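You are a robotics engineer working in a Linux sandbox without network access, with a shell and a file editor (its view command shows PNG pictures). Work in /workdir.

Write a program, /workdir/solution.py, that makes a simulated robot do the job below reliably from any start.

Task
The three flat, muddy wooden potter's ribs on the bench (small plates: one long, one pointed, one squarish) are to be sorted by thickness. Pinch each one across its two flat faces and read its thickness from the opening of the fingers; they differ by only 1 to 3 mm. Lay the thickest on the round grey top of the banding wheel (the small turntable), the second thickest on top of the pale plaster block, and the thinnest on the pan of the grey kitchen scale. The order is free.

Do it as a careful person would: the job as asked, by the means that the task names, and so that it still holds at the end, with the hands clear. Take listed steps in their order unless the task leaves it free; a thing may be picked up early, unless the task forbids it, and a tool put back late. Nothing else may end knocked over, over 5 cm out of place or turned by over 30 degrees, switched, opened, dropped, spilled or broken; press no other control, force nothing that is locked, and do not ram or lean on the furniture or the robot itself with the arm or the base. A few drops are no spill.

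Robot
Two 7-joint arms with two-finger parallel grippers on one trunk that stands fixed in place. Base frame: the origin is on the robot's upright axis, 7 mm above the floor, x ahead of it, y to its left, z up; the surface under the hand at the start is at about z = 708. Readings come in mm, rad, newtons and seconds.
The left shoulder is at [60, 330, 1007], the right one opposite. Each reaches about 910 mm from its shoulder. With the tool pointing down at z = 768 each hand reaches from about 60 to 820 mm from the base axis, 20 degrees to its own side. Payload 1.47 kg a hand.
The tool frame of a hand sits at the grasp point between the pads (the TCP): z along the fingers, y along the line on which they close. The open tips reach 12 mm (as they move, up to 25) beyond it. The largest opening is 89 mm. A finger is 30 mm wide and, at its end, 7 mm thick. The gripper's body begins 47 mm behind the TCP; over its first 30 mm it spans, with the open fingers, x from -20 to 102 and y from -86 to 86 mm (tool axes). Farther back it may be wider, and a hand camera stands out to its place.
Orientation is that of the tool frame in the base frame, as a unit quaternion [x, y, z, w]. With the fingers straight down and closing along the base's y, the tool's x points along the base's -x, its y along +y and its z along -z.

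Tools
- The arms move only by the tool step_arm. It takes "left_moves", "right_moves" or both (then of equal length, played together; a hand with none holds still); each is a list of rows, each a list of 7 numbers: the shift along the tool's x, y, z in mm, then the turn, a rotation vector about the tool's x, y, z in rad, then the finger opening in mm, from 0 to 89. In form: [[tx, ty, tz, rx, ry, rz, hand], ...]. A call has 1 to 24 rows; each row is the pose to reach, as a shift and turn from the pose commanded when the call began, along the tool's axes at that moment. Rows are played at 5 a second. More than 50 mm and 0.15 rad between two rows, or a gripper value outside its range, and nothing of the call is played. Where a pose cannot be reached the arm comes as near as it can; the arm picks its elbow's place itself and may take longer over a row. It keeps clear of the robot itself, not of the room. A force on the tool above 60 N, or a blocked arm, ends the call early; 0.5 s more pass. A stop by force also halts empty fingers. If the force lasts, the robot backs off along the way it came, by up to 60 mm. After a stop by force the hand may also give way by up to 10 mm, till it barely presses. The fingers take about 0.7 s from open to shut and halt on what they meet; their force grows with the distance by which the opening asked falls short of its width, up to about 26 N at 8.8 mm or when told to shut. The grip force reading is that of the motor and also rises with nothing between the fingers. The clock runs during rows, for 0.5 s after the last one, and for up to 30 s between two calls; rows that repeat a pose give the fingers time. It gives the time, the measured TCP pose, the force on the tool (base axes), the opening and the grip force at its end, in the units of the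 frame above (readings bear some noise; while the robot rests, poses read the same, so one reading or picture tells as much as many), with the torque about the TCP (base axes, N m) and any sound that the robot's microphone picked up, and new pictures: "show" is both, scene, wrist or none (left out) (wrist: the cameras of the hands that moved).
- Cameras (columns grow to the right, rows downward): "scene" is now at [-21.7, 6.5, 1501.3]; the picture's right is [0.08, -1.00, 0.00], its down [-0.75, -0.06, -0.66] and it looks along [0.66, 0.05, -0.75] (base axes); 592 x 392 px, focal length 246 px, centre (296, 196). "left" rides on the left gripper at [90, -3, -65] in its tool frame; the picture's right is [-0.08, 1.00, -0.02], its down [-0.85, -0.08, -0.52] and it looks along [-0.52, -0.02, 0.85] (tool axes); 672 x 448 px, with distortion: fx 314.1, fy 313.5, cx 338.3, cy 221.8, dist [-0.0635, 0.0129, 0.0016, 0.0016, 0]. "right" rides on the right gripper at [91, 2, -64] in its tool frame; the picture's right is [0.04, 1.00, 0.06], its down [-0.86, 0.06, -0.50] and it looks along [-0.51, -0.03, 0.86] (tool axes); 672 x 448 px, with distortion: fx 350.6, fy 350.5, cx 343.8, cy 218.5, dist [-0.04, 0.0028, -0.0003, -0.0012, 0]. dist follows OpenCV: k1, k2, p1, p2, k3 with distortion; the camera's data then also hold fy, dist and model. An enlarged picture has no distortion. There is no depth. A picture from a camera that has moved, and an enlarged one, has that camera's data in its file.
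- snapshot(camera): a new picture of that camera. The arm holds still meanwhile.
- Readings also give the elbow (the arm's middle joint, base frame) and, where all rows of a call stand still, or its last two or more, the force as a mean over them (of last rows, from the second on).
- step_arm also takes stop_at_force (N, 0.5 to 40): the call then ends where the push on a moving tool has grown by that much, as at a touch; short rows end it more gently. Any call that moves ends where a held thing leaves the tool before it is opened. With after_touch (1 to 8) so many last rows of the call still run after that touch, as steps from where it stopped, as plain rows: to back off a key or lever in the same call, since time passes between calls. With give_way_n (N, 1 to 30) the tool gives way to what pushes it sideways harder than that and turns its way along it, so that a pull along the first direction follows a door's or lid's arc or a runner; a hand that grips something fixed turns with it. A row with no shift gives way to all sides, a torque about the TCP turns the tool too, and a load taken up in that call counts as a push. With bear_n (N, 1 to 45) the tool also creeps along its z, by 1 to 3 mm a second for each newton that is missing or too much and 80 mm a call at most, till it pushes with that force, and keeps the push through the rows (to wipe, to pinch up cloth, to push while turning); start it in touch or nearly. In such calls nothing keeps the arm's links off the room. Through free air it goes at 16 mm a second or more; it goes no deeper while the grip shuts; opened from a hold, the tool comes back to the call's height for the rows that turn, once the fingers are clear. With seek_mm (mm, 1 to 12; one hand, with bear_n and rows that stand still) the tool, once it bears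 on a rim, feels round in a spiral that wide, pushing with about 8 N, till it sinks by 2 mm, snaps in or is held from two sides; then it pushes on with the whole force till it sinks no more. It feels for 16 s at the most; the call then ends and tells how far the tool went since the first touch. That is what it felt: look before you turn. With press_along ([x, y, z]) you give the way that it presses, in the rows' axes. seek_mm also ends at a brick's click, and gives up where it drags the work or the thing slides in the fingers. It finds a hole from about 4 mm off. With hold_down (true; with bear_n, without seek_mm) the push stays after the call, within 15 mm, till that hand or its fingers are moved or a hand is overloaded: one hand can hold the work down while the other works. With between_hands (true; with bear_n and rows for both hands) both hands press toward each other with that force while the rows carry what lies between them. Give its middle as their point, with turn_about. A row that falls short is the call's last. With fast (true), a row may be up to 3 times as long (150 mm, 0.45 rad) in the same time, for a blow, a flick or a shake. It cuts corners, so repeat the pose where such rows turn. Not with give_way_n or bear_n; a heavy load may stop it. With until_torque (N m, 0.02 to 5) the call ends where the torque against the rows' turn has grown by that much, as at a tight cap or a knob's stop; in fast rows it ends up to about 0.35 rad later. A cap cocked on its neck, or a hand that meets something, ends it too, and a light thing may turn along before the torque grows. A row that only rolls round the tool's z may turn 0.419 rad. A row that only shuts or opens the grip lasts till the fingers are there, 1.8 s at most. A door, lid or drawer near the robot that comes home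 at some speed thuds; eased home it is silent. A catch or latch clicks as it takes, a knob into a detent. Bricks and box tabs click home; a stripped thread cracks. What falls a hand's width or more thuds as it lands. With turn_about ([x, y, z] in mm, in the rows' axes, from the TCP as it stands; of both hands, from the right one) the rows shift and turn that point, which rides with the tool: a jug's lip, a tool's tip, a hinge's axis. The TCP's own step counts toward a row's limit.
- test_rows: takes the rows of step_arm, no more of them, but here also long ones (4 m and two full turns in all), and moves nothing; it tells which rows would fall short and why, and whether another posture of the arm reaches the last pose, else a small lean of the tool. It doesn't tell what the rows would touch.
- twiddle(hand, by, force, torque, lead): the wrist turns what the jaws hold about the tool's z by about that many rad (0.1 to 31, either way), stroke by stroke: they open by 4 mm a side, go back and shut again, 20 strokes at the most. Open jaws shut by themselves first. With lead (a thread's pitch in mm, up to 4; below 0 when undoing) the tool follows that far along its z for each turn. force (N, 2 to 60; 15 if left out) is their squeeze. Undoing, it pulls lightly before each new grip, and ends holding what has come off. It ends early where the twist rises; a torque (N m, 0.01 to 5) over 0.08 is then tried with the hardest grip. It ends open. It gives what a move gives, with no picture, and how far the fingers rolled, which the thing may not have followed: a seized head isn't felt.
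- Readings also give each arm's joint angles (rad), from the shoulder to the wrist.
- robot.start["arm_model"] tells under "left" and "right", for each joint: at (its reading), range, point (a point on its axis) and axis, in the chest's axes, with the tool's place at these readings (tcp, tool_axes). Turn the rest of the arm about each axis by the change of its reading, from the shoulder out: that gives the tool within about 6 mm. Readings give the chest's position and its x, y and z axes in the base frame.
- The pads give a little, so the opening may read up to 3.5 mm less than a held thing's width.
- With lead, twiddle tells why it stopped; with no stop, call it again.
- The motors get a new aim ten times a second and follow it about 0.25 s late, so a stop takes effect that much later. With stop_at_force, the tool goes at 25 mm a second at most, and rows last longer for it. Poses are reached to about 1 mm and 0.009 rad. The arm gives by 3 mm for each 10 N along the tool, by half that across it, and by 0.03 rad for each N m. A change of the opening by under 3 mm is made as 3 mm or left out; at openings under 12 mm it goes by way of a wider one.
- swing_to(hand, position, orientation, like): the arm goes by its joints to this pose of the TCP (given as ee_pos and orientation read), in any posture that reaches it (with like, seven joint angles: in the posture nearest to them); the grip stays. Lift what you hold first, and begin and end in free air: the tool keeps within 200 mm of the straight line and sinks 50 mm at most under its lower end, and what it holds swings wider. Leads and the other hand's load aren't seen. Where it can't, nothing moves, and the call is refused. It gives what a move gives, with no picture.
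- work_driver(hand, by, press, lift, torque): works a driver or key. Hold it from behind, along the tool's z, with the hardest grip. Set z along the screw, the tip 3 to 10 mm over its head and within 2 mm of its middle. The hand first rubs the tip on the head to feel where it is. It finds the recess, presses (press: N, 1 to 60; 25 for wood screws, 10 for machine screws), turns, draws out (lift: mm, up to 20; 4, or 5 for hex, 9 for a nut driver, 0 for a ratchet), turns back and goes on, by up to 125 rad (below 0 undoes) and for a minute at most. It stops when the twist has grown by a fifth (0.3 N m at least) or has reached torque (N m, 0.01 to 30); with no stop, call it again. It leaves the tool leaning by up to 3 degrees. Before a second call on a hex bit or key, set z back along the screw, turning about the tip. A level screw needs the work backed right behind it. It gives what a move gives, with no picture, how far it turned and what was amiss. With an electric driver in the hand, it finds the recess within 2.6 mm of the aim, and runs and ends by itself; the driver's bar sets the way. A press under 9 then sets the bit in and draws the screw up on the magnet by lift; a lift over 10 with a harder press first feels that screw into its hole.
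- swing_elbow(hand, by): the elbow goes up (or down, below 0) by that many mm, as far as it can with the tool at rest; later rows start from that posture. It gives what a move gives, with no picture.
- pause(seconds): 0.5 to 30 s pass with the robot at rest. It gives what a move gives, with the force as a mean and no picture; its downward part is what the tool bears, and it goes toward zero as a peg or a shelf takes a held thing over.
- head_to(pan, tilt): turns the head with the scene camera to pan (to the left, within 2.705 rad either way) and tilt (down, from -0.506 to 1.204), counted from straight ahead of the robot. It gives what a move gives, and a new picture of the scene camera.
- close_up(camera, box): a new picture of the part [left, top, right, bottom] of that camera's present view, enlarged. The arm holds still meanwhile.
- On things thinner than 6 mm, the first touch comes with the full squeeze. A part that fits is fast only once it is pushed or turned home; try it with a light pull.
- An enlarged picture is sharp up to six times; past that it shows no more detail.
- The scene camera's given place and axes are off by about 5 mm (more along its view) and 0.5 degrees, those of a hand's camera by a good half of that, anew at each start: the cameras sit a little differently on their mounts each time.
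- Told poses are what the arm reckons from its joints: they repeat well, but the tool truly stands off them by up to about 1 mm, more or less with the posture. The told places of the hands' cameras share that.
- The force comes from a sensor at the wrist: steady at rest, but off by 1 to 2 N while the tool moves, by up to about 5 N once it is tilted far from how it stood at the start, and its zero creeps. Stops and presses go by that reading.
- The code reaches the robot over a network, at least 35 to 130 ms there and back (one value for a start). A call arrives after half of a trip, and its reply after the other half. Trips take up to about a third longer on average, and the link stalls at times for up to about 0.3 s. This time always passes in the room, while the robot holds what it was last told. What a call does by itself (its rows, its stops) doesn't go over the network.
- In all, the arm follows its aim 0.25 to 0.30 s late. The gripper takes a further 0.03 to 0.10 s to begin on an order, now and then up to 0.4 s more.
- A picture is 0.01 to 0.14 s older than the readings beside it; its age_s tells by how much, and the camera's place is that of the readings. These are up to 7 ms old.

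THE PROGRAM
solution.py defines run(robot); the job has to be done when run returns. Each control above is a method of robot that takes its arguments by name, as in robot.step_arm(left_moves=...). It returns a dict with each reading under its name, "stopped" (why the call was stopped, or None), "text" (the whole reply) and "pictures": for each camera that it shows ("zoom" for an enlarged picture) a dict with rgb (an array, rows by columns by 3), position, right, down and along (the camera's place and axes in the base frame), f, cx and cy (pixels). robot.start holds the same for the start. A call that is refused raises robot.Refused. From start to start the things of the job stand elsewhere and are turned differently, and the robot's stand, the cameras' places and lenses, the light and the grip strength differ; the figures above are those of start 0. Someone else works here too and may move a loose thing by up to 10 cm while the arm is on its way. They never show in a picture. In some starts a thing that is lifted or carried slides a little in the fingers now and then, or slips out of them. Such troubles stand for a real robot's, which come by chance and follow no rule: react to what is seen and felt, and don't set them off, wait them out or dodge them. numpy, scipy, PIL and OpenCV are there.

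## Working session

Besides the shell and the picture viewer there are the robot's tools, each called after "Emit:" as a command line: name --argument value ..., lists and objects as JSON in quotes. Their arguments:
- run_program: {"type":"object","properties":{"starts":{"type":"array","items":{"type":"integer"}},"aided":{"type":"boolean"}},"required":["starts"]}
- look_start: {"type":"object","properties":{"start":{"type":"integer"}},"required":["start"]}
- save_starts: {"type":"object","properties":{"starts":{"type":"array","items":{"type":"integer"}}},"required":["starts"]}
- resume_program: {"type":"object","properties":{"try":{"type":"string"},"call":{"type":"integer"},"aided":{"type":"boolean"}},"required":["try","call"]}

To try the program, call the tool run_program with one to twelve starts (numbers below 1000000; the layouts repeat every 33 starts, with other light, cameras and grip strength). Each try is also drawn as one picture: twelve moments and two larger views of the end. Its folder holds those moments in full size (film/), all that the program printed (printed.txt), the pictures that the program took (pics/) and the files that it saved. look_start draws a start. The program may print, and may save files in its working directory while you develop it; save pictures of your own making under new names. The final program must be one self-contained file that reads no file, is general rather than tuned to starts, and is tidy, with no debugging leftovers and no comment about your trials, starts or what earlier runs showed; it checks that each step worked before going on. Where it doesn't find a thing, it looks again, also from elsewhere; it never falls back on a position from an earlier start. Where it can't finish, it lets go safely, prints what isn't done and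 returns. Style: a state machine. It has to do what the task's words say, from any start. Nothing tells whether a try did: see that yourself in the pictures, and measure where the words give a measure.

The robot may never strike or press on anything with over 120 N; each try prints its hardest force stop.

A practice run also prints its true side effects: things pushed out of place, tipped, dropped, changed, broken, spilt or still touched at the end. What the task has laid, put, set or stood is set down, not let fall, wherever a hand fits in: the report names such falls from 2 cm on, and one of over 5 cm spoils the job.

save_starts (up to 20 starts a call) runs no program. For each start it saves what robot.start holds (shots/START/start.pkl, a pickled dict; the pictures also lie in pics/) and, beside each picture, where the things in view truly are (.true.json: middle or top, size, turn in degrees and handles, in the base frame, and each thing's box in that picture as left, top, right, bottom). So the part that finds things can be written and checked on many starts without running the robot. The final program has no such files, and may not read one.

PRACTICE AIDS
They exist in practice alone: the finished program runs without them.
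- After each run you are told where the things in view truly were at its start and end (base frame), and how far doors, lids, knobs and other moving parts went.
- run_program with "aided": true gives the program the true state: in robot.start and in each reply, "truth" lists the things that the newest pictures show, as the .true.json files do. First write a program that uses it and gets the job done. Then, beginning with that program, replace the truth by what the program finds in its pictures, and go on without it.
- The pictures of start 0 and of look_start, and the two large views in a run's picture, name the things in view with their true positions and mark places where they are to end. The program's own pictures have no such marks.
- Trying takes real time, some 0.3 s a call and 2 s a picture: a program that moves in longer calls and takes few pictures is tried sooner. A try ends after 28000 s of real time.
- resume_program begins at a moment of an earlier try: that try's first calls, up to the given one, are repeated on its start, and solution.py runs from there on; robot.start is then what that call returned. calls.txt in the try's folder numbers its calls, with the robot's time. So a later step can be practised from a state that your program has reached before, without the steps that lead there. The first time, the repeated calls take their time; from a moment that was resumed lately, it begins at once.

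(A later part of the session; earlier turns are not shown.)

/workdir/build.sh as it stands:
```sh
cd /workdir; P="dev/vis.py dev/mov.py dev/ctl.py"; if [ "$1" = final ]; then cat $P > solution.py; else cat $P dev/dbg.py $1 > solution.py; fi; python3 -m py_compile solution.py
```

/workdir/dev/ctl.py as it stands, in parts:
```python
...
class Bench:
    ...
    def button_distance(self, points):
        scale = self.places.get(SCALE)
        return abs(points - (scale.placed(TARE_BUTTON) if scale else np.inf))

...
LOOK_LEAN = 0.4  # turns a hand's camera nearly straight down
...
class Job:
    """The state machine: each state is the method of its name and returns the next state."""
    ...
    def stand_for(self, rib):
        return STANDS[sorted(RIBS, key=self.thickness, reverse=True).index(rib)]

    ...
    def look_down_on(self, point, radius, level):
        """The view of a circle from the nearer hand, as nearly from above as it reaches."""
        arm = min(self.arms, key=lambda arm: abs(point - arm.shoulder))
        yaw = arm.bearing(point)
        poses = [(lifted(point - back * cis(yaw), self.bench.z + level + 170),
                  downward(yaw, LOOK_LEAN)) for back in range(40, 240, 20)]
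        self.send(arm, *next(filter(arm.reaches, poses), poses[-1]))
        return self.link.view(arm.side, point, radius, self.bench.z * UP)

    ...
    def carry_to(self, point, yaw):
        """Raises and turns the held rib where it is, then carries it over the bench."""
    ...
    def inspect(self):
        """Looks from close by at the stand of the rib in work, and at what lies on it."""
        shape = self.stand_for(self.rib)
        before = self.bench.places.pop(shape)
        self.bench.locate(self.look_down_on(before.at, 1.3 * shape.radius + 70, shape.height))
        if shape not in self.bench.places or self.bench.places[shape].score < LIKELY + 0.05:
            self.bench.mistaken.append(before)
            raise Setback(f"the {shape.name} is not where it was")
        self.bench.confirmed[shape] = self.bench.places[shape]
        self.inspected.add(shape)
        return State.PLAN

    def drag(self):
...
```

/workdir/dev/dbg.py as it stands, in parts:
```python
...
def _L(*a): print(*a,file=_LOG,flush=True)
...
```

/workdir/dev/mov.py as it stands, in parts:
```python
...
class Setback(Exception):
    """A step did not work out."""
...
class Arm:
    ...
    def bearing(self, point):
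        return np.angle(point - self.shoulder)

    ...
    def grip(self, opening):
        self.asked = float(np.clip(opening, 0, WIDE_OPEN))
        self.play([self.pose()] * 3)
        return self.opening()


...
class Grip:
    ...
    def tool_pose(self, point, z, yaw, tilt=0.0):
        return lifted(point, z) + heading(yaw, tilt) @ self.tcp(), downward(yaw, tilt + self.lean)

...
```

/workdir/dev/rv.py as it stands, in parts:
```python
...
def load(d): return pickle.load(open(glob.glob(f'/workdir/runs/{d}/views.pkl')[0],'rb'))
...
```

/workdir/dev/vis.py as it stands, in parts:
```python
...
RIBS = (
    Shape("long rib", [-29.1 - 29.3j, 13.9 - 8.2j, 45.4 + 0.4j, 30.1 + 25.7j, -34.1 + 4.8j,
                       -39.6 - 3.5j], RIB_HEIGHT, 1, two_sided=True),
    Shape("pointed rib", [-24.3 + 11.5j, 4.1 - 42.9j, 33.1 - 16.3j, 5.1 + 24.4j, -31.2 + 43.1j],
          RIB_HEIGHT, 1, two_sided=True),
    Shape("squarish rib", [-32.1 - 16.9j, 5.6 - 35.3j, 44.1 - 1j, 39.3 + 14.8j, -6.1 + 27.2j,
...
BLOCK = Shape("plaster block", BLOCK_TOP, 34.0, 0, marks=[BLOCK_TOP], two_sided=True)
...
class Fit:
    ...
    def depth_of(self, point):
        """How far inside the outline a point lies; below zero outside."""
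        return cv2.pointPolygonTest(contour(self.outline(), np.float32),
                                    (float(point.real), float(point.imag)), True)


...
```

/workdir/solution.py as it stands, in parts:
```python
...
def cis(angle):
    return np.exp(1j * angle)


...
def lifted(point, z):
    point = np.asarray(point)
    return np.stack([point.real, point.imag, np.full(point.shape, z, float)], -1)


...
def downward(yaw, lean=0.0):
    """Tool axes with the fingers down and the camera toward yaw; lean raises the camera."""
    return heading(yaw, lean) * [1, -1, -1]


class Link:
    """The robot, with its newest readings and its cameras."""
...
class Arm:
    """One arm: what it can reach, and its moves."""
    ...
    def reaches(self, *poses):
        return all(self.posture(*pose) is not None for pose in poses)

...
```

Emit:
run_program --starts '[7,8,9,10,15,18,20,21,29,30]' --aided true

```text
start 7: the program ran to its end; ended at 378 s after 229 calls; force stops 0; side effects: none; picture: runs/010_start7/film.png
truly, at the start (base frame, mm): long wooden rib middle [378.0, 411.0, 722.0], turned 111.0 degrees; banding wheel top [752.0, 231.0, 798.0], turned -107.0 degrees; pointed wooden rib middle [375.0, 254.0, 721.0], turned 119.0 degrees; plaster block middle [581.0, -184.0, 735.0], turned -108.0 degrees; square wooden rib middle [371.0, 85.0, 720.0], turned 16.0 degrees; kitchen scale pan top [681.0, 12.0, 736.0], turned -96.0 degrees; calliper leg middle [520.0, 276.0, 726.0], turned to 0.0 degrees (shut 0.0, open 70.0); lid callipers middle [564.0, 276.0, 720.0], turned -68.0 degrees; middle-sized clay ball middle [621.0, 456.0, 749.0]; kitchen scale tare button middle [571.0, -31.0, 737.0], slid to -0.0 (shut 0.0, open 2.0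); banding wheel top middle [752.0, 231.0, 790.0], turned to -0.0 degrees (shut 0.0, open 360.0); small clay ball middle [740.0, 434.0, 746.0]; banding wheel middle [752.0, 231.0, 743.0], turned -107.0 degrees; top bench drawer middle [459.0, 327.0, 577.0], slid to 0.0 (shut 0.0, open 360.0); kitchen scale middle [663.0, 14.0, 727.0], turned -96.0 degrees
truly, at the end (base frame, mm): long wooden rib middle [749.0, 237.0, 802.0], turned 150.0 degrees; banding wheel top [752.0, 231.0, 798.0], turned -107.0 degrees; pointed wooden rib middle [585.0, -187.0, 755.0], turned 62.0 degrees; plaster block middle [581.0, -184.0, 735.0], turned -108.0 degrees; square wooden rib middle [680.0, 10.0, 738.0], turned -6.0 degrees; kitchen scale pan top [681.0, 12.0, 736.0], turned -96.0 degrees; muddy round sponge middle [569.0, 682.0, 729.0]; wet clay dab middle [534.0, 751.0, 730.0]
truly, parts that move: calliper leg turns from 0 (shut) to 70 (open) degrees: 0 at the start, 0 to 0 on the way, 0 at the end; kitchen scale tare button slides from 0 (shut) to 2 (open) mm: -0 at the start, -0 to -0 on the way, -0 at the end; banding wheel top turns from 0 (shut) to 360 (open) degrees: -0 at the start, -0.3 to -0 on the way, -0.3 at the end; top bench drawer slides from 0 (shut) to 360 (open) mm: 0 at the start, 0 to 0 on the way, 0 at the end; left cupboard door turns from 0 (shut) to 100 (open) degrees: 0 at the start, 0 to 0 on the way, 0 at the end; middle bench drawer slides from 0 (shut) to 360 (open) mm: -0 at the start, -0 to -0 on the way, -0 at the end
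Across the long rib the fingers read 8.0 mm.
PICK: the pointed rib is not where it was
Across the squarish rib the fingers read 5.1 mm.
Across the pointed rib the fingers read 6.1 mm.
The long rib lies on the banding wheel.
The pointed rib lies on the plaster block.
The squarish rib lies on the kitchen scale.

start 8: the program ran to its end; ended at 493 s after 307 calls; force stops 0; side effects: none; picture: runs/010_start8/film.png
truly, at the start (base frame, mm): long wooden rib middle [400.0, 446.0, 711.0], turned 46.0 degrees; banding wheel top [729.0, 232.0, 788.0], turned -72.0 degrees; pointed wooden rib middle [353.0, 244.0, 710.0], turned -98.0 degrees; plaster block middle [445.0, -238.0, 724.0], turned 37.0 degrees; square wooden rib middle [328.0, 86.0, 709.0], turned 129.0 degrees; kitchen scale pan top [678.0, -21.0, 725.0], turned -71.0 degrees; middle-sized clay ball middle [616.0, 445.0, 738.0]; calliper leg middle [535.0, 254.0, 715.0], turned to 0.0 degrees (shut 0.0, open 70.0); lid callipers middle [575.0, 236.0, 710.0], turned -93.0 degrees; kitchen scale tare button middle [599.0, -108.0, 726.0], slid to -0.0 (shut 0.0, open 2.0); banding wheel top middle [729.0, 232.0, 779.0], turned to -0.0 degrees (shut 0.0, open 360.0); kitchen scale middle [661.0, -27.0, 716.0], turned -71.0 degrees; small clay ball middle [734.0, 422.0, 735.0]
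truly, at the end (base frame, mm): long wooden rib middle [729.0, 236.0, 792.0], turned 151.0 degrees; banding wheel top [729.0, 232.0, 788.0], turned -72.0 degrees; pointed wooden rib middle [446.0, -237.0, 744.0], turned -153.0 degrees; plaster block middle [445.0, -238.0, 724.0], turned 37.0 degrees; square wooden rib middle [685.0, -21.0, 727.0], turned 48.0 degrees; kitchen scale pan top [678.0, -21.0, 725.0], turned -71.0 degrees; wet clay dab middle [531.0, 741.0, 719.0]; muddy round sponge middle [566.0, 672.0, 718.0]
truly, parts that move: calliper leg turns from 0 (shut) to 70 (open) degrees: 0 at the start, 0 to 0 on the way, 0 at the end; kitchen scale tare button slides from 0 (shut) to 2 (open) mm: -0 at the start, -0 to -0 on the way, -0 at the end; banding wheel top turns from 0 (shut) to 360 (open) degrees: -0 at the start, -0 to 0.1 on the way, 0.1 at the end; top bench drawer slides from 0 (shut) to 360 (open) mm: 0 at the start, 0 to 0 on the way, 0 at the end; left cupboard door turns from 0 (shut) to 100 (open) degrees: 0 at the start, 0 to 0 on the way, 0 at the end; middle bench drawer slides from 0 (shut) to 360 (open) mm: 0 at the start, 0 to 0 on the way, 0 at the end; water bottle trigger turns from 0 (shut) to 20 (open) degrees: -0 at the start, -0 to -0 on the way, -0 at the end
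MEASURE: stopped in row 21 (left hand): the held thing left the tool; the commanded pose is now the measured one
Across the long rib the fingers read 8.0 mm.
Across the pointed rib the fingers read 6.1 mm.
MEASURE: stopped in row 3 (left hand): the held thing left the tool; the commanded pose is now the measured one
MEASURE: stopped in row 24 (left hand): the held thing left the tool; the commanded pose is now the measured one
Across the squarish rib the fingers read 5.3 mm.
DELIVER: stopped in row 4 (left hand): the held thing left the tool; the commanded pose is now the measured one
The long rib lies on the banding wheel.
The pointed rib lies on the plaster block.
The squarish rib lies on the kitchen scale.

start 9: the program ran to its end; ended at 339 s after 210 calls; force stops 0; side effects: none; picture: runs/010_start9/film.png
truly, at the start (base frame, mm): long wooden rib middle [438.0, 256.0, 710.0], turned -163.0 degrees; banding wheel top [740.0, 245.0, 787.0], turned -104.0 degrees; pointed wooden rib middle [319.0, 81.0, 709.0], turned 144.0 degrees; plaster block middle [421.0, -341.0, 723.0], turned -92.0 degrees; square wooden rib middle [371.0, -40.0, 708.0], turned 2.0 degrees; kitchen scale pan top [716.0, -109.0, 724.0], turned -82.0 degrees; banding wheel top middle [740.0, 245.0, 779.0], turned to -0.0 degrees (shut 0.0, open 360.0); calliper leg middle [545.0, 136.0, 714.0], turned to 0.0 degrees (shut 0.0, open 70.0); lid callipers middle [559.0, 94.0, 709.0], turned -140.0 degrees; banding wheel middle [740.0, 245.0, 731.0], turned -104.0 degrees; middle-sized clay ball middle [606.0, 463.0, 737.0]; small clay ball middle [726.0, 449.0, 734.0]; kitchen scale tare button middle [621.0, -179.0, 725.0], slid to -0.0 (shut 0.0, open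 2.0); kitchen scale middle [698.0, -112.0, 715.0], turned -82.0 degrees; big clay ball middle [865.0, 477.0, 743.0]; top bench drawer middle [453.0, 324.0, 566.0], slid to 0.0 (shut 0.0, open 360.0)
truly, at the end (base frame, mm): long wooden rib middle [741.0, 247.0, 791.0], turned 151.0 degrees; banding wheel top [740.0, 245.0, 787.0], turned -104.0 degrees; pointed wooden rib middle [427.0, -341.0, 743.0], turned 77.0 degrees; plaster block middle [421.0, -341.0, 723.0], turned -92.0 degrees; square wooden rib middle [722.0, -109.0, 726.0], turned 39.0 degrees; kitchen scale pan top [716.0, -109.0, 724.0], turned -82.0 degrees; muddy round sponge middle [541.0, 686.0, 717.0]; wet clay dab middle [501.0, 753.0, 719.0]; middle-sized clay ball middle [606.0, 463.0, 737.0]
truly, parts that move: banding wheel top turns from 0 (shut) to 360 (open) degrees: -0 at the start, -0.2 to -0 on the way, -0.2 at the end; calliper leg turns from 0 (shut) to 70 (open) degrees: 0 at the start, 0 to 0 on the way, 0 at the end; kitchen scale tare button slides from 0 (shut) to 2 (open) mm: -0 at the start, -0 to -0 on the way, -0 at the end; top bench drawer slides from 0 (shut) to 360 (open) mm: 0 at the start, 0 to 0 on the way, 0 at the end; left cupboard door turns from 0 (shut) to 100 (open) degrees: 0 at the start, 0 to 0 on the way, 0 at the end; middle bench drawer slides from 0 (shut) to 360 (open) mm: -0 at the start, -0 to -0 on the way, -0 at the end; right cupboard door turns from 0 (shut) to 100 (open) degrees: 0 at the start, 0 to 0 on the way, 0 at the end
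Across the long rib the fingers read 8.1 mm.
Across the pointed rib the fingers read 5.9 mm.
Across the squarish rib the fingers read 5.3 mm.
The long rib lies on the banding wheel.
The pointed rib lies on the plaster block.
The squarish rib lies on the kitchen scale.

start 10: the program ran to its end; ended at 669 s after 396 calls; force stops 0; side effects: none; picture: runs/010_start10/film.png
truly, at the start (base frame, mm): long wooden rib middle [479.0, 107.0, 713.0], turned -119.0 degrees; banding wheel top [742.0, 142.0, 790.0], turned -92.0 degrees; pointed wooden rib middle [383.0, 11.0, 712.0], turned -95.0 degrees; plaster block middle [313.0, -192.0, 726.0], turned -26.0 degrees; square wooden rib middle [299.0, -57.0, 712.0], turned -66.0 degrees; kitchen scale pan top [673.0, -229.0, 727.0], turned -87.0 degrees; kitchen scale tare button middle [571.0, -289.0, 729.0], slid to -0.0 (shut 0.0, open 2.0); kitchen scale middle [655.0, -230.0, 718.0], turned -87.0 degrees; red glaze brush middle [618.0, -377.0, 716.0], turned 11.0 degrees; calliper leg middle [554.0, 0.0, 718.0], turned to 0.0 degrees (shut 0.0, open 70.0); middle-sized clay ball middle [630.0, 370.0, 740.0]; lid callipers middle [567.0, -42.0, 712.0], turned -140.0 degrees; banding wheel top middle [742.0, 142.0, 782.0], turned to -0.0 degrees (shut 0.0, open 360.0); black slip brush middle [622.0, -438.0, 716.0], turned 5.0 degrees; banding wheel middle [742.0, 142.0, 734.0], turned -92.0 degrees; small clay ball middle [747.0, 342.0, 737.0]
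truly, at the end (base frame, mm): long wooden rib middle [745.0, 144.0, 794.0], turned 144.0 degrees; banding wheel top [742.0, 142.0, 790.0], turned -92.0 degrees; pointed wooden rib middle [384.0, 11.0, 712.0], turned -97.0 degrees; plaster block middle [313.0, -192.0, 726.0], turned -26.0 degrees; square wooden rib middle [300.0, -56.0, 712.0], turned -68.0 degrees; kitchen scale pan top [673.0, -229.0, 727.0], turned -87.0 degrees; wet clay dab middle [560.0, 670.0, 722.0]; muddy round sponge middle [591.0, 599.0, 721.0]
truly, parts that move: kitchen scale tare button slides from 0 (shut) to 2 (open) mm: -0 at the start, -0 to -0 on the way, -0 at the end; calliper leg turns from 0 (shut) to 70 (open) degrees: 0 at the start, 0 to 0 on the way, 0 at the end; banding wheel top turns from 0 (shut) to 360 (open) degrees: -0 at the start, -0 to 0.2 on the way, 0.2 at the end; top bench drawer slides from 0 (shut) to 360 (open) mm: 0 at the start, 0 to 0 on the way, 0 at the end; middle bench drawer slides from 0 (shut) to 360 (open) mm: 0 at the start, 0 to 0 on the way, 0 at the end; left cupboard door turns from 0 (shut) to 100 (open) degrees: 0 at the start, 0 to 0 on the way, 0 at the end
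Across the long rib the fingers read 8.0 mm.
Across the pointed rib the fingers read 6.1 mm.
Across the squarish rib the fingers read 5.0 mm.
INSPECT: a pose is out of the right hand's reach
INSPECT: a pose is out of the right hand's reach
INSPECT: a pose is out of the right hand's reach
INSPECT: a pose is out of the right hand's reach
INSPECT: a pose is out of the right hand's reach
INSPECT: a pose is out of the right hand's reach
INSPECT: a pose is out of the right hand's reach
INSPECT: a pose is out of the right hand's reach
INSPECT: a pose is out of the right hand's reach
INSPECT: a pose is out of the right hand's reach
INSPECT: a pose is out of the right hand's reach
INSPECT: a pose is out of the right hand's reach
INSPECT: a pose is out of the right hand's reach
INSPECT: a pose is out of the right hand's reach
INSPECT: a pose is out of the right hand's reach
INSPECT: a pose is out of the right hand's reach
INSPECT: a pose is out of the right hand's reach
INSPECT: a pose is out of the right hand's reach
INSPECT: a pose is out of the right hand's reach
INSPECT: a pose is out of the right hand's reach
INSPECT: a pose is out of the right hand's reach
INSPECT: a pose is out of the right hand's reach
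INSPECT: a pose is out of the right hand's reach
INSPECT: a pose is out of the right hand's reach
INSPECT: a pose is out of the right hand's reach
INSPECT: a pose is out of the right hand's reach
INSPECT: a pose is out of the right hand's reach
INSPECT: a pose is out of the right hand's reach
INSPECT: a pose is out of the right hand's reach
INSPECT: a pose is out of the right hand's reach
INSPECT: a pose is out of the right hand's reach
INSPECT: a pose is out of the right hand's reach
INSPECT: a pose is out of the right hand's reach
INSPECT: a pose is out of the right hand's reach
INSPECT: a pose is out of the right hand's reach
INSPECT: a pose is out of the right hand's reach
INSPECT: a pose is out of the right hand's reach
INSPECT: a pose is out of the right hand's reach
INSPECT: a pose is out of the right hand's reach
INSPECT: a pose is out of the right hand's reach
The long rib lies on the banding wheel.
Not done: the pointed rib is not on its place.
Not done: the squarish rib is not on its place.

start 15: the program ran to its end; ended at 395 s after 246 calls; force stops 0; side effects: none; picture: runs/010_start15/film.png
truly, at the start (base frame, mm): long wooden rib middle [442.0, 308.0, 711.0], turned 3.0 degrees; banding wheel top [801.0, 175.0, 788.0], turned -84.0 degrees; pointed wooden rib middle [351.0, 210.0, 710.0], turned -71.0 degrees; plaster block middle [456.0, -246.0, 724.0], turned -50.0 degrees; square wooden rib middle [526.0, 63.0, 710.0], turned 116.0 degrees; kitchen scale pan top [750.0, -62.0, 725.0], turned -85.0 degrees; calliper leg middle [592.0, 264.0, 715.0], turned to 0.0 degrees (shut 0.0, open 70.0); lid callipers middle [610.0, 223.0, 710.0], turned -134.0 degrees; middle-sized clay ball middle [671.0, 381.0, 738.0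]; kitchen scale tare button middle [652.0, -127.0, 726.0], slid to -0.0 (shut 0.0, open 2.0); kitchen scale middle [733.0, -64.0, 716.0], turned -85.0 degrees
truly, at the end (base frame, mm): long wooden rib middle [804.0, 170.0, 792.0], turned -34.0 degrees; banding wheel top [801.0, 175.0, 788.0], turned -84.0 degrees; pointed wooden rib middle [460.0, -246.0, 744.0], turned -60.0 degrees; plaster block middle [456.0, -246.0, 724.0], turned -50.0 degrees; square wooden rib middle [744.0, -63.0, 728.0], turned -137.0 degrees; kitchen scale pan top [750.0, -62.0, 725.0], turned -85.0 degrees; wet clay dab middle [577.0, 674.0, 720.0]
truly, parts that move: calliper leg turns from 0 (shut) to 70 (open) degrees: 0 at the start, 0 to 0 on the way, 0 at the end; kitchen scale tare button slides from 0 (shut) to 2 (open) mm: -0 at the start, -0 to -0 on the way, -0 at the end; top bench drawer slides from 0 (shut) to 360 (open) mm: 0 at the start, 0 to 0 on the way, 0 at the end; banding wheel top turns from 0 (shut) to 360 (open) degrees: -0 at the start, -0 to 0.1 on the way, 0.1 at the end; left cupboard door turns from 0 (shut) to 100 (open) degrees: 0 at the start, 0 to 0 on the way, 0 at the end; middle bench drawer slides from 0 (shut) to 360 (open) mm: 0 at the start, 0 to 0 on the way, 0 at the end
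Across the long rib the fingers read 8.0 mm.
PUT_DOWN: stopped in row 9 (left hand): the held thing left the tool; the commanded pose is now the measured one
MEASURE: stopped in row 1 (left hand): the held thing left the tool; the commanded pose is now the measured one
Across the pointed rib the fingers read 6.0 mm.
Across the squarish rib the fingers read 5.3 mm.
The long rib lies on the banding wheel.
The pointed rib lies on the plaster block.
The squarish rib lies on the kitchen scale.

start 18: the program ran to its end; ended at 328 s after 210 calls; force stops 0; side effects: none; picture: runs/010_start18/film.png
truly, at the start (base frame, mm): long wooden rib middle [460.0, 189.0, 715.0], turned -137.0 degrees; banding wheel top [804.0, 94.0, 792.0], turned -77.0 degrees; pointed wooden rib middle [388.0, 39.0, 714.0], turned -148.0 degrees; plaster block middle [431.0, -358.0, 728.0], turned 99.0 degrees; square wooden rib middle [386.0, -97.0, 714.0], turned 11.0 degrees; kitchen scale pan top [719.0, -267.0, 729.0], turned -99.0 degrees; kitchen scale tare button middle [608.0, -306.0, 730.0], slid to -0.0 (shut 0.0, open 2.0); calliper leg middle [603.0, -85.0, 719.0], turned to 0.0 degrees (shut 0.0, open 70.0); lid callipers middle [642.0, -65.0, 714.0], turned -40.0 degrees; banding wheel top middle [804.0, 94.0, 784.0], turned to -0.0 degrees (shut 0.0, open 360.0); kitchen scale middle [701.0, -264.0, 720.0], turned -99.0 degrees; red glaze brush middle [673.0, -428.0, 718.0], turned -14.0 degrees; middle-sized clay ball middle [703.0, 316.0, 742.0]; black slip brush middle [659.0, -491.0, 718.0], turned 2.0 degrees; banding wheel middle [804.0, 94.0, 736.0], turned -77.0 degrees
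truly, at the end (base frame, mm): long wooden rib middle [808.0, 98.0, 796.0], turned 142.0 degrees; banding wheel top [804.0, 94.0, 792.0], turned -78.0 degrees; pointed wooden rib middle [426.0, -357.0, 748.0], turned -91.0 degrees; plaster block middle [432.0, -358.0, 728.0], turned 99.0 degrees; square wooden rib middle [723.0, -269.0, 732.0], turned 24.0 degrees; kitchen scale pan top [719.0, -267.0, 729.0], turned -99.0 degrees
truly, parts that move: kitchen scale tare button slides from 0 (shut) to 2 (open) mm: -0 at the start, -0 to -0 on the way, -0 at the end; calliper leg turns from 0 (shut) to 70 (open) degrees: 0 at the start, 0 to 0 on the way, 0 at the end; banding wheel top turns from 0 (shut) to 360 (open) degrees: -0 at the start, -0.5 to -0 on the way, -0.5 at the end; top bench drawer slides from 0 (shut) to 360 (open) mm: 0 at the start, 0 to 0 on the way, 0 at the end; middle bench drawer slides from 0 (shut) to 360 (open) mm: 0 at the start, 0 to 0 on the way, 0 at the end; left cupboard door turns from 0 (shut) to 100 (open) degrees: 0 at the start, 0 to 0 on the way, 0 at the end
Across the long rib the fingers read 8.0 mm.
Across the pointed rib the fingers read 6.0 mm.
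Across the squarish rib the fingers read 4.9 mm.
The long rib lies on the banding wheel.
The pointed rib lies on the plaster block.
The squarish rib lies on the kitchen scale.

start 20: the program ran to its end; ended at 382 s after 225 calls; force stops 0; side effects: none; picture: runs/010_start20/film.png
truly, at the start (base frame, mm): long wooden rib middle [572.0, 290.0, 722.0], turned 128.0 degrees; banding wheel top [828.0, 87.0, 799.0], turned -79.0 degrees; pointed wooden rib middle [451.0, 186.0, 721.0], turned 137.0 degrees; plaster block middle [521.0, -205.0, 735.0], turned -168.0 degrees; square wooden rib middle [384.0, -9.0, 721.0], turned 132.0 degrees; kitchen scale pan top [737.0, -109.0, 736.0], turned -87.0 degrees; kitchen scale tare button middle [637.0, -169.0, 737.0], slid to -0.0 (shut 0.0, open 2.0); calliper leg middle [623.0, 145.0, 727.0], turned to 0.0 degrees (shut 0.0, open 70.0); lid callipers middle [652.0, 112.0, 721.0], turned -117.0 degrees; kitchen scale middle [720.0, -110.0, 727.0], turned -87.0 degrees
truly, at the end (base frame, mm): long wooden rib middle [810.0, 97.0, 803.0], turned 143.0 degrees; banding wheel top [828.0, 87.0, 799.0], turned -79.0 degrees; pointed wooden rib middle [523.0, -211.0, 755.0], turned 0.0 degrees; plaster block middle [521.0, -204.0, 735.0], turned -168.0 degrees; square wooden rib middle [733.0, -108.0, 739.0], turned -140.0 degrees; kitchen scale pan top [737.0, -109.0, 736.0], turned -87.0 degrees
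truly, parts that move: kitchen scale tare button slides from 0 (shut) to 2 (open) mm: -0 at the start, -0 to -0 on the way, -0 at the end; calliper leg turns from 0 (shut) to 70 (open) degrees: 0 at the start, 0 to 0 on the way, 0 at the end; top bench drawer slides from 0 (shut) to 360 (open) mm: 0 at the start, 0 to 0 on the way, 0 at the end; banding wheel top turns from 0 (shut) to 360 (open) degrees: -0 at the start, -0 to -0 on the way, -0 at the end; middle bench drawer slides from 0 (shut) to 360 (open) mm: 0 at the start, 0 to 0 on the way, 0 at the end; left cupboard door turns from 0 (shut) to 100 (open) degrees: 0 at the start, 0 to 0 on the way, 0 at the end
PICK: the long rib is not where it was
Across the pointed rib the fingers read 6.0 mm.
Across the squarish rib the fingers read 5.3 mm.
Across the long rib the fingers read 7.9 mm.
The long rib lies on the banding wheel.
The pointed rib lies on the plaster block.
The squarish rib lies on the kitchen scale.

start 21: the program ran to its end; ended at 475 s after 297 calls; force stops 0; side effects: none; picture: runs/010_start21/film.png
truly, at the start (base frame, mm): long wooden rib middle [471.0, 313.0, 714.0], turned 145.0 degrees; banding wheel top [775.0, 177.0, 791.0], turned -72.0 degrees; pointed wooden rib middle [377.0, 98.0, 713.0], turned 5.0 degrees; plaster block middle [520.0, -124.0, 727.0], turned 21.0 degrees; square wooden rib middle [403.0, -66.0, 713.0], turned -1.0 degrees; kitchen scale pan top [738.0, -162.0, 728.0], turned -76.0 degrees; calliper leg middle [562.0, 89.0, 719.0], turned to 0.0 degrees (shut 0.0, open 70.0); middle-sized clay ball middle [653.0, 391.0, 741.0]; lid callipers middle [605.0, 100.0, 713.0], turned -54.0 degrees; banding wheel top middle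 [775.0, 177.0, 783.0], turned to -0.0 degrees (shut 0.0, open 360.0); small clay ball middle [772.0, 373.0, 738.0]; banding wheel middle [775.0, 177.0, 735.0], turned -72.0 degrees; top bench drawer middle [495.0, 257.0, 570.0], slid to 0.0 (shut 0.0, open 360.0)
truly, at the end (base frame, mm): long wooden rib middle [777.0, 174.0, 795.0], turned -32.0 degrees; banding wheel top [775.0, 177.0, 791.0], turned -72.0 degrees; pointed wooden rib middle [516.0, -111.0, 747.0], turned 10.0 degrees; plaster block middle [520.0, -124.0, 727.0], turned 21.0 degrees; square wooden rib middle [737.0, -165.0, 731.0], turned 31.0 degrees; kitchen scale pan top [738.0, -162.0, 728.0], turned -76.0 degrees; kitchen scale tare button middle [651.0, -241.0, 729.0], slid to -0.0 (shut 0.0, open 2.0); calliper leg middle [562.0, 89.0, 719.0], turned to 0.0 degrees (shut 0.0, open 70.0); kitchen scale middle [720.0, -167.0, 719.0], turned -76.0 degrees; lid callipers middle [605.0, 100.0, 713.0], turned -54.0 degrees; red glaze brush middle [719.0, -351.0, 717.0], turned -6.0 degrees; black slip brush middle [713.0, -415.0, 717.0], turned 10.0 degrees; wet clay dab middle [557.0, 684.0, 723.0]; muddy round sponge middle [594.0, 616.0, 722.0]
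truly, parts that move: calliper leg turns from 0 (shut) to 70 (open) degrees: 0 at the start, 0 to 0 on the way, 0 at the end; banding wheel top turns from 0 (shut) to 360 (open) degrees: -0 at the start, -0 to -0 on the way, -0 at the end; top bench drawer slides from 0 (shut) to 360 (open) mm: 0 at the start, 0 to 0 on the way, 0 at the end; kitchen scale tare button slides from 0 (shut) to 2 (open) mm: -0 at the start, -0 to -0 on the way, -0 at the end; left cupboard door turns from 0 (shut) to 100 (open) degrees: 0 at the start, 0 to 0 on the way, 0 at the end; middle bench drawer slides from 0 (shut) to 360 (open) mm: -0 at the start, -0 to -0 on the way, -0 at the end
PICK: the long rib is not where it was
PICK: stopped in row 3 (left hand): the held thing left the tool; the commanded pose is now the measured one
Across the squarish rib the fingers read 5.1 mm.
Across the long rib the fingers read 8.2 mm.
Across the pointed rib the fingers read 5.9 mm.
PICK: the long rib has left the fingers
RECOVER: stopped in row 1 (left hand): the held thing left the tool; the commanded pose is now the measured one
DELIVER: stopped in row 1 (left hand): the held thing left the tool; the commanded pose is now the measured one
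The long rib lies on the banding wheel.
The pointed rib lies on the plaster block.
The squarish rib lies on the kitchen scale.

start 29: the program ran to its end; ended at 440 s after 253 calls; force stops 0; side effects: none; picture: runs/010_start29/film.png
truly, at the start (base frame, mm): long wooden rib middle [487.0, 394.0, 711.0], turned 109.0 degrees; banding wheel top [746.0, 244.0, 788.0], turned -78.0 degrees; pointed wooden rib middle [435.0, 151.0, 710.0], turned 0.0 degrees; plaster block middle [615.0, -190.0, 724.0], turned -169.0 degrees; square wooden rib middle [448.0, 52.0, 709.0], turned -75.0 degrees; kitchen scale pan top [677.0, 16.0, 725.0], turned -66.0 degrees; kitchen scale tare button middle [605.0, -76.0, 726.0], slid to -0.0 (shut 0.0, open 2.0); calliper leg middle [496.0, 204.0, 715.0], turned to 0.0 degrees (shut 0.0, open 70.0); lid callipers middle [532.0, 230.0, 710.0], turned -31.0 degrees; kitchen scale middle [661.0, 9.0, 716.0], turned -66.0 degrees; middle-sized clay ball middle [613.0, 441.0, 738.0]; banding wheel top middle [746.0, 244.0, 779.0], turned to -0.0 degrees (shut 0.0, open 360.0); red glaze brush middle [689.0, -300.0, 713.0], turned -6.0 degrees; banding wheel middle [746.0, 244.0, 732.0], turned -78.0 degrees; small clay ball middle [732.0, 424.0, 735.0]; black slip brush middle [684.0, -364.0, 713.0], turned 10.0 degrees
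truly, at the end (base frame, mm): long wooden rib middle [746.0, 248.0, 792.0], turned 152.0 degrees; banding wheel top [746.0, 244.0, 788.0], turned -78.0 degrees; pointed wooden rib middle [611.0, -196.0, 744.0], turned 180.0 degrees; plaster block middle [615.0, -190.0, 724.0], turned -169.0 degrees; square wooden rib middle [673.0, 21.0, 727.0], turned 175.0 degrees; kitchen scale pan top [677.0, 16.0, 725.0], turned -66.0 degrees; wet clay dab middle [514.0, 732.0, 720.0]; muddy round sponge middle [552.0, 664.0, 718.0]
truly, parts that move: kitchen scale tare button slides from 0 (shut) to 2 (open) mm: -0 at the start, -0 to -0 on the way, -0 at the end; calliper leg turns from 0 (shut) to 70 (open) degrees: 0 at the start, 0 to 0 on the way, 0 at the end; banding wheel top turns from 0 (shut) to 360 (open) degrees: -0 at the start, -0 to 0.1 on the way, 0.1 at the end; left cupboard door turns from 0 (shut) to 100 (open) degrees: 0 at the start, 0 to 0 on the way, 0 at the end; top bench drawer slides from 0 (shut) to 360 (open) mm: 0 at the start, 0 to 0 on the way, 0 at the end; middle bench drawer slides from 0 (shut) to 360 (open) mm: -0 at the start, -0 to -0 on the way, -0 at the end
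Across the long rib the fingers read 7.9 mm.
PUT_DOWN: stopped in row 17 (left hand): the held thing left the tool; the commanded pose is now the measured one
Across the pointed rib the fingers read 5.9 mm.
Across the squarish rib the fingers read 5.3 mm.
PUT_DOWN: stopped in row 15 (left hand): the held thing left the tool; the commanded pose is now the measured one
DELIVER: stopped in row 10 (left hand): the held thing left the tool; the commanded pose is now the measured one
The long rib lies on the banding wheel.
The pointed rib lies on the plaster block.
The squarish rib lies on the kitchen scale.

start 30: the program ran to its end; ended at 375 s after 218 calls; force stops 0; side effects: none; picture: runs/010_start30/film.png
truly, at the start (base frame, mm): long wooden rib middle [529.0, 431.0, 721.0], turned 75.0 degrees; banding wheel top [804.0, 254.0, 798.0], turned -105.0 degrees; pointed wooden rib middle [361.0, 351.0, 720.0], turned 170.0 degrees; plaster block middle [414.0, -76.0, 734.0], turned -68.0 degrees; square wooden rib middle [480.0, 188.0, 720.0], turned -46.0 degrees; kitchen scale pan top [743.0, 46.0, 735.0], turned -68.0 degrees; kitchen scale tare button middle [667.0, -44.0, 736.0], slid to -0.0 (shut 0.0, open 2.0); kitchen scale middle [726.0, 40.0, 726.0], turned -68.0 degrees; calliper leg middle [531.0, 269.0, 726.0], turned to 0.0 degrees (shut 0.0, open 70.0); lid callipers middle [574.0, 278.0, 720.0], turned -56.0 degrees
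truly, at the end (base frame, mm): long wooden rib middle [809.0, 252.0, 802.0], turned -26.0 degrees; banding wheel top [804.0, 254.0, 798.0], turned -105.0 degrees; pointed wooden rib middle [423.0, -82.0, 754.0], turned -80.0 degrees; plaster block middle [414.0, -76.0, 734.0], turned -68.0 degrees; square wooden rib middle [747.0, 42.0, 738.0], turned -3.0 degrees; kitchen scale pan top [743.0, 46.0, 735.0], turned -68.0 degrees
truly, parts that move: kitchen scale tare button slides from 0 (shut) to 2 (open) mm: -0 at the start, -0 to -0 on the way, -0 at the end; calliper leg turns from 0 (shut) to 70 (open) degrees: 0 at the start, 0 to 0 on the way, 0 at the end; top bench drawer slides from 0 (shut) to 360 (open) mm: 0 at the start, 0 to 0 on the way, 0 at the end; banding wheel top turns from 0 (shut) to 360 (open) degrees: -0 at the start, -0.3 to -0 on the way, -0.3 at the end; left cupboard door turns from 0 (shut) to 100 (open) degrees: 0 at the start, 0 to 0 on the way, 0 at the end; middle bench drawer slides from 0 (shut) to 360 (open) mm: 0 at the start, 0 to 0 on the way, 0 at the end
Across the long rib the fingers read 7.9 mm.
Across the pointed rib the fingers read 5.9 mm.
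Across the squarish rib the fingers read 5.0 mm.
The long rib lies on the banding wheel.
The pointed rib lies on the plaster block.
The squarish rib lies on the kitchen scale.
```

```bash
cd /workdir && python3 - <<'EOF'
c=open('dev/ctl.py').read()
c=c.replace('''        poses = [(lifted(point - back * cis(yaw), self.bench.z + level + 170),
                  downward(yaw, LOOK_LEAN)) for back in range(40, 240, 20)]
''','''        options = [(back, LOOK_LEAN) for back in range(40, 240, 20)] + [(-20, 0.0), (-70, 0.0)]
        poses = [(lifted(point - back * cis(yaw), self.bench.z + level + 170), downward(yaw, lean))
                 for back, lean in options]
''')
c=c.replace('''        before = self.bench.places.pop(shape)
''','''        before = self.bench.places.pop(shape)
        self.misses[self.rib] += 1
''')
c=c.replace('''        self.inspected.add(shape)
''','''        self.inspected.add(shape)
        self.misses[self.rib] -= 1
''')
open('dev/ctl.py','w').write(c)
EOF
sh build.sh final; python3 - <<'EOF'
import pickle,sys,json,glob
sys.path.insert(0,'/workdir')
from solution import *
class R: start=pickle.load(open('shots/0/start.pkl','rb'))
a=Arm(Link(R),'left'); print(a.limits.round(2))
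for lean in (0,.2,.4,.7):
  for z in (735,860,990):
    ok=[r for r in range(100,950,10) if a.reaches((lifted(a.shoulder+r,z),downward(0,lean)))]
    print(lean,z,ok[0],ok[-1],len(ok)==(ok[-1]-ok[0])//10+1,end=' | ')
  print()
T=json.load(open(glob.glob('shots/0/pics/*scene.true.json')[0])); T=T if isinstance(T,list) else T.get('things',T)
for t in T:
    if 'calli' in t['name'] or 'wheel' in t['name'] or 'tare' in t['name']: print({k:v for k,v in t.items() if k!='box'})
EOF
```

```text
[[-3.05 -2.02 -3.05 -0.05 -3.05 -1.66 -3.05]
 [ 3.05  2.06  3.05  3.16  3.05  3.11  3.05]]
0 735 240 710 True | 0 860 210 710 True | 0 990 100 670 True | 
0.2 735 290 760 True | 0.2 860 270 760 True | 0.2 990 100 730 True | 
0.4 735 320 800 True | 0.4 860 330 800 True | 0.4 990 140 780 True | 
0.7 735 320 840 True | 0.7 860 390 850 True | 0.7 990 330 840 True | 
{'name': 'banding wheel', 'top': [773.0, 221.0, 789.0], 'size': [150.0, 150.0], 'yaw': -73.0}
{'name': 'calliper leg', 'centre': [563.0, 271.0, 716.0], 'moves': 'turns', 'axis': [0.0, 0.0, -1.0], 'pivot': [569.0, 370.0, 707.0], 'now': 0.0, 'shut_open': [0.0, 70.0]}
{'name': 'lid callipers', 'centre': [607.0, 262.0, 711.0], 'size': [248.0, 59.0, 6.0], 'yaw': -80.0, 'tilt': 0, 'foot_top_z': [707.0, 714.0]}
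{'name': 'banding wheel top', 'centre': [773.0, 221.0, 780.0], 'handles': [[669.0, 190.0, 782.0]], 'moves': 'turns', 'axis': [0.0, 0.0, 1.0], 'pivot': [773.0, 221.0, 767.0], 'now': -0.0, 'shut_open': [0.0, 360.0]}
{'name': 'kitchen scale tare button', 'centre': [618.0, -117.0, 727.0], 'handles': [[618.0, -117.0, 728.0]], 'moves': 'slides', 'axis': [0.0, 0.0, -1.0], 'now': -0.0, 'shut_open': [0.0, 2.0]}
{'name': 'banding wheel', 'centre': [773.0, 221.0, 733.0], 'size': [150.0, 150.0, 50.0], 'yaw': -73.0, 'tilt': 0, 'foot_top_z': [708.0, 758.0]}
```

```bash
cd /workdir && cat > dev/stress.py <<'EOF'

# ---- recovery test: the own hand lets ribs go at awkward places
_init=Job.__init__
def _i(self,robot):
    _init(self,robot)
    for r,t in zip(RIBS,(8,6,5)): self.readings[r].append(t)
    self.rng=np.random.default_rng(int(abs(robot.start['pictures']['scene']['position'][0])*1000))
    self.left={r:3 for r in RIBS}
    self.cal=[complex(*t['centre'][:2]) for t in robot.start['truth'] if 'calli' in t['name']]
Job.__init__=_i
_del=Job.deliver
def _d(self):
    if self.left[self.rib]==0: return _del(self)
    self.left[self.rib]-=1
    g=self.grip; st=self.bench.places[self.stand_for(self.rib)]; rng=self.rng
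    for _ in range(500):
        if self.left[self.rib]==0 and self.cal and st.shape is not BLOCK:
            p=self.cal[rng.integers(len(self.cal))]+complex(*rng.normal(0,[15,40])); kind='callipers'
        else:
            p=st.at+rng.uniform(40,220)*cis(np.angle(400+100j-st.at)+rng.uniform(-.7,.7)); kind='edge'
            if not -55<st.depth_of(p)<8 or self.bench.button_distance(p)<60: continue
        yaw=g.arm.bearing(p)+rng.normal(0,.5)
        if p.real>310 and g.arm.reaches(g.tool_pose(p,self.bench.z+100,yaw)): break
    self.carry_to(p,yaw); g.arm.grip(g.width+10); self.grip=None
    raise Setback('TEST %s %s %.0f'%(self.rib.name[:5],kind,st.depth_of(p)))
Job.deliver=_d
import builtins as _b
def print(*a):
    s=' '.join(map(str,a)); _L('PRINT',s)
    if 'Not done' in s or 'Error' in s: _b.print(s)
EOF
sh build.sh dev/stress.py
```

```text
(no output)
```

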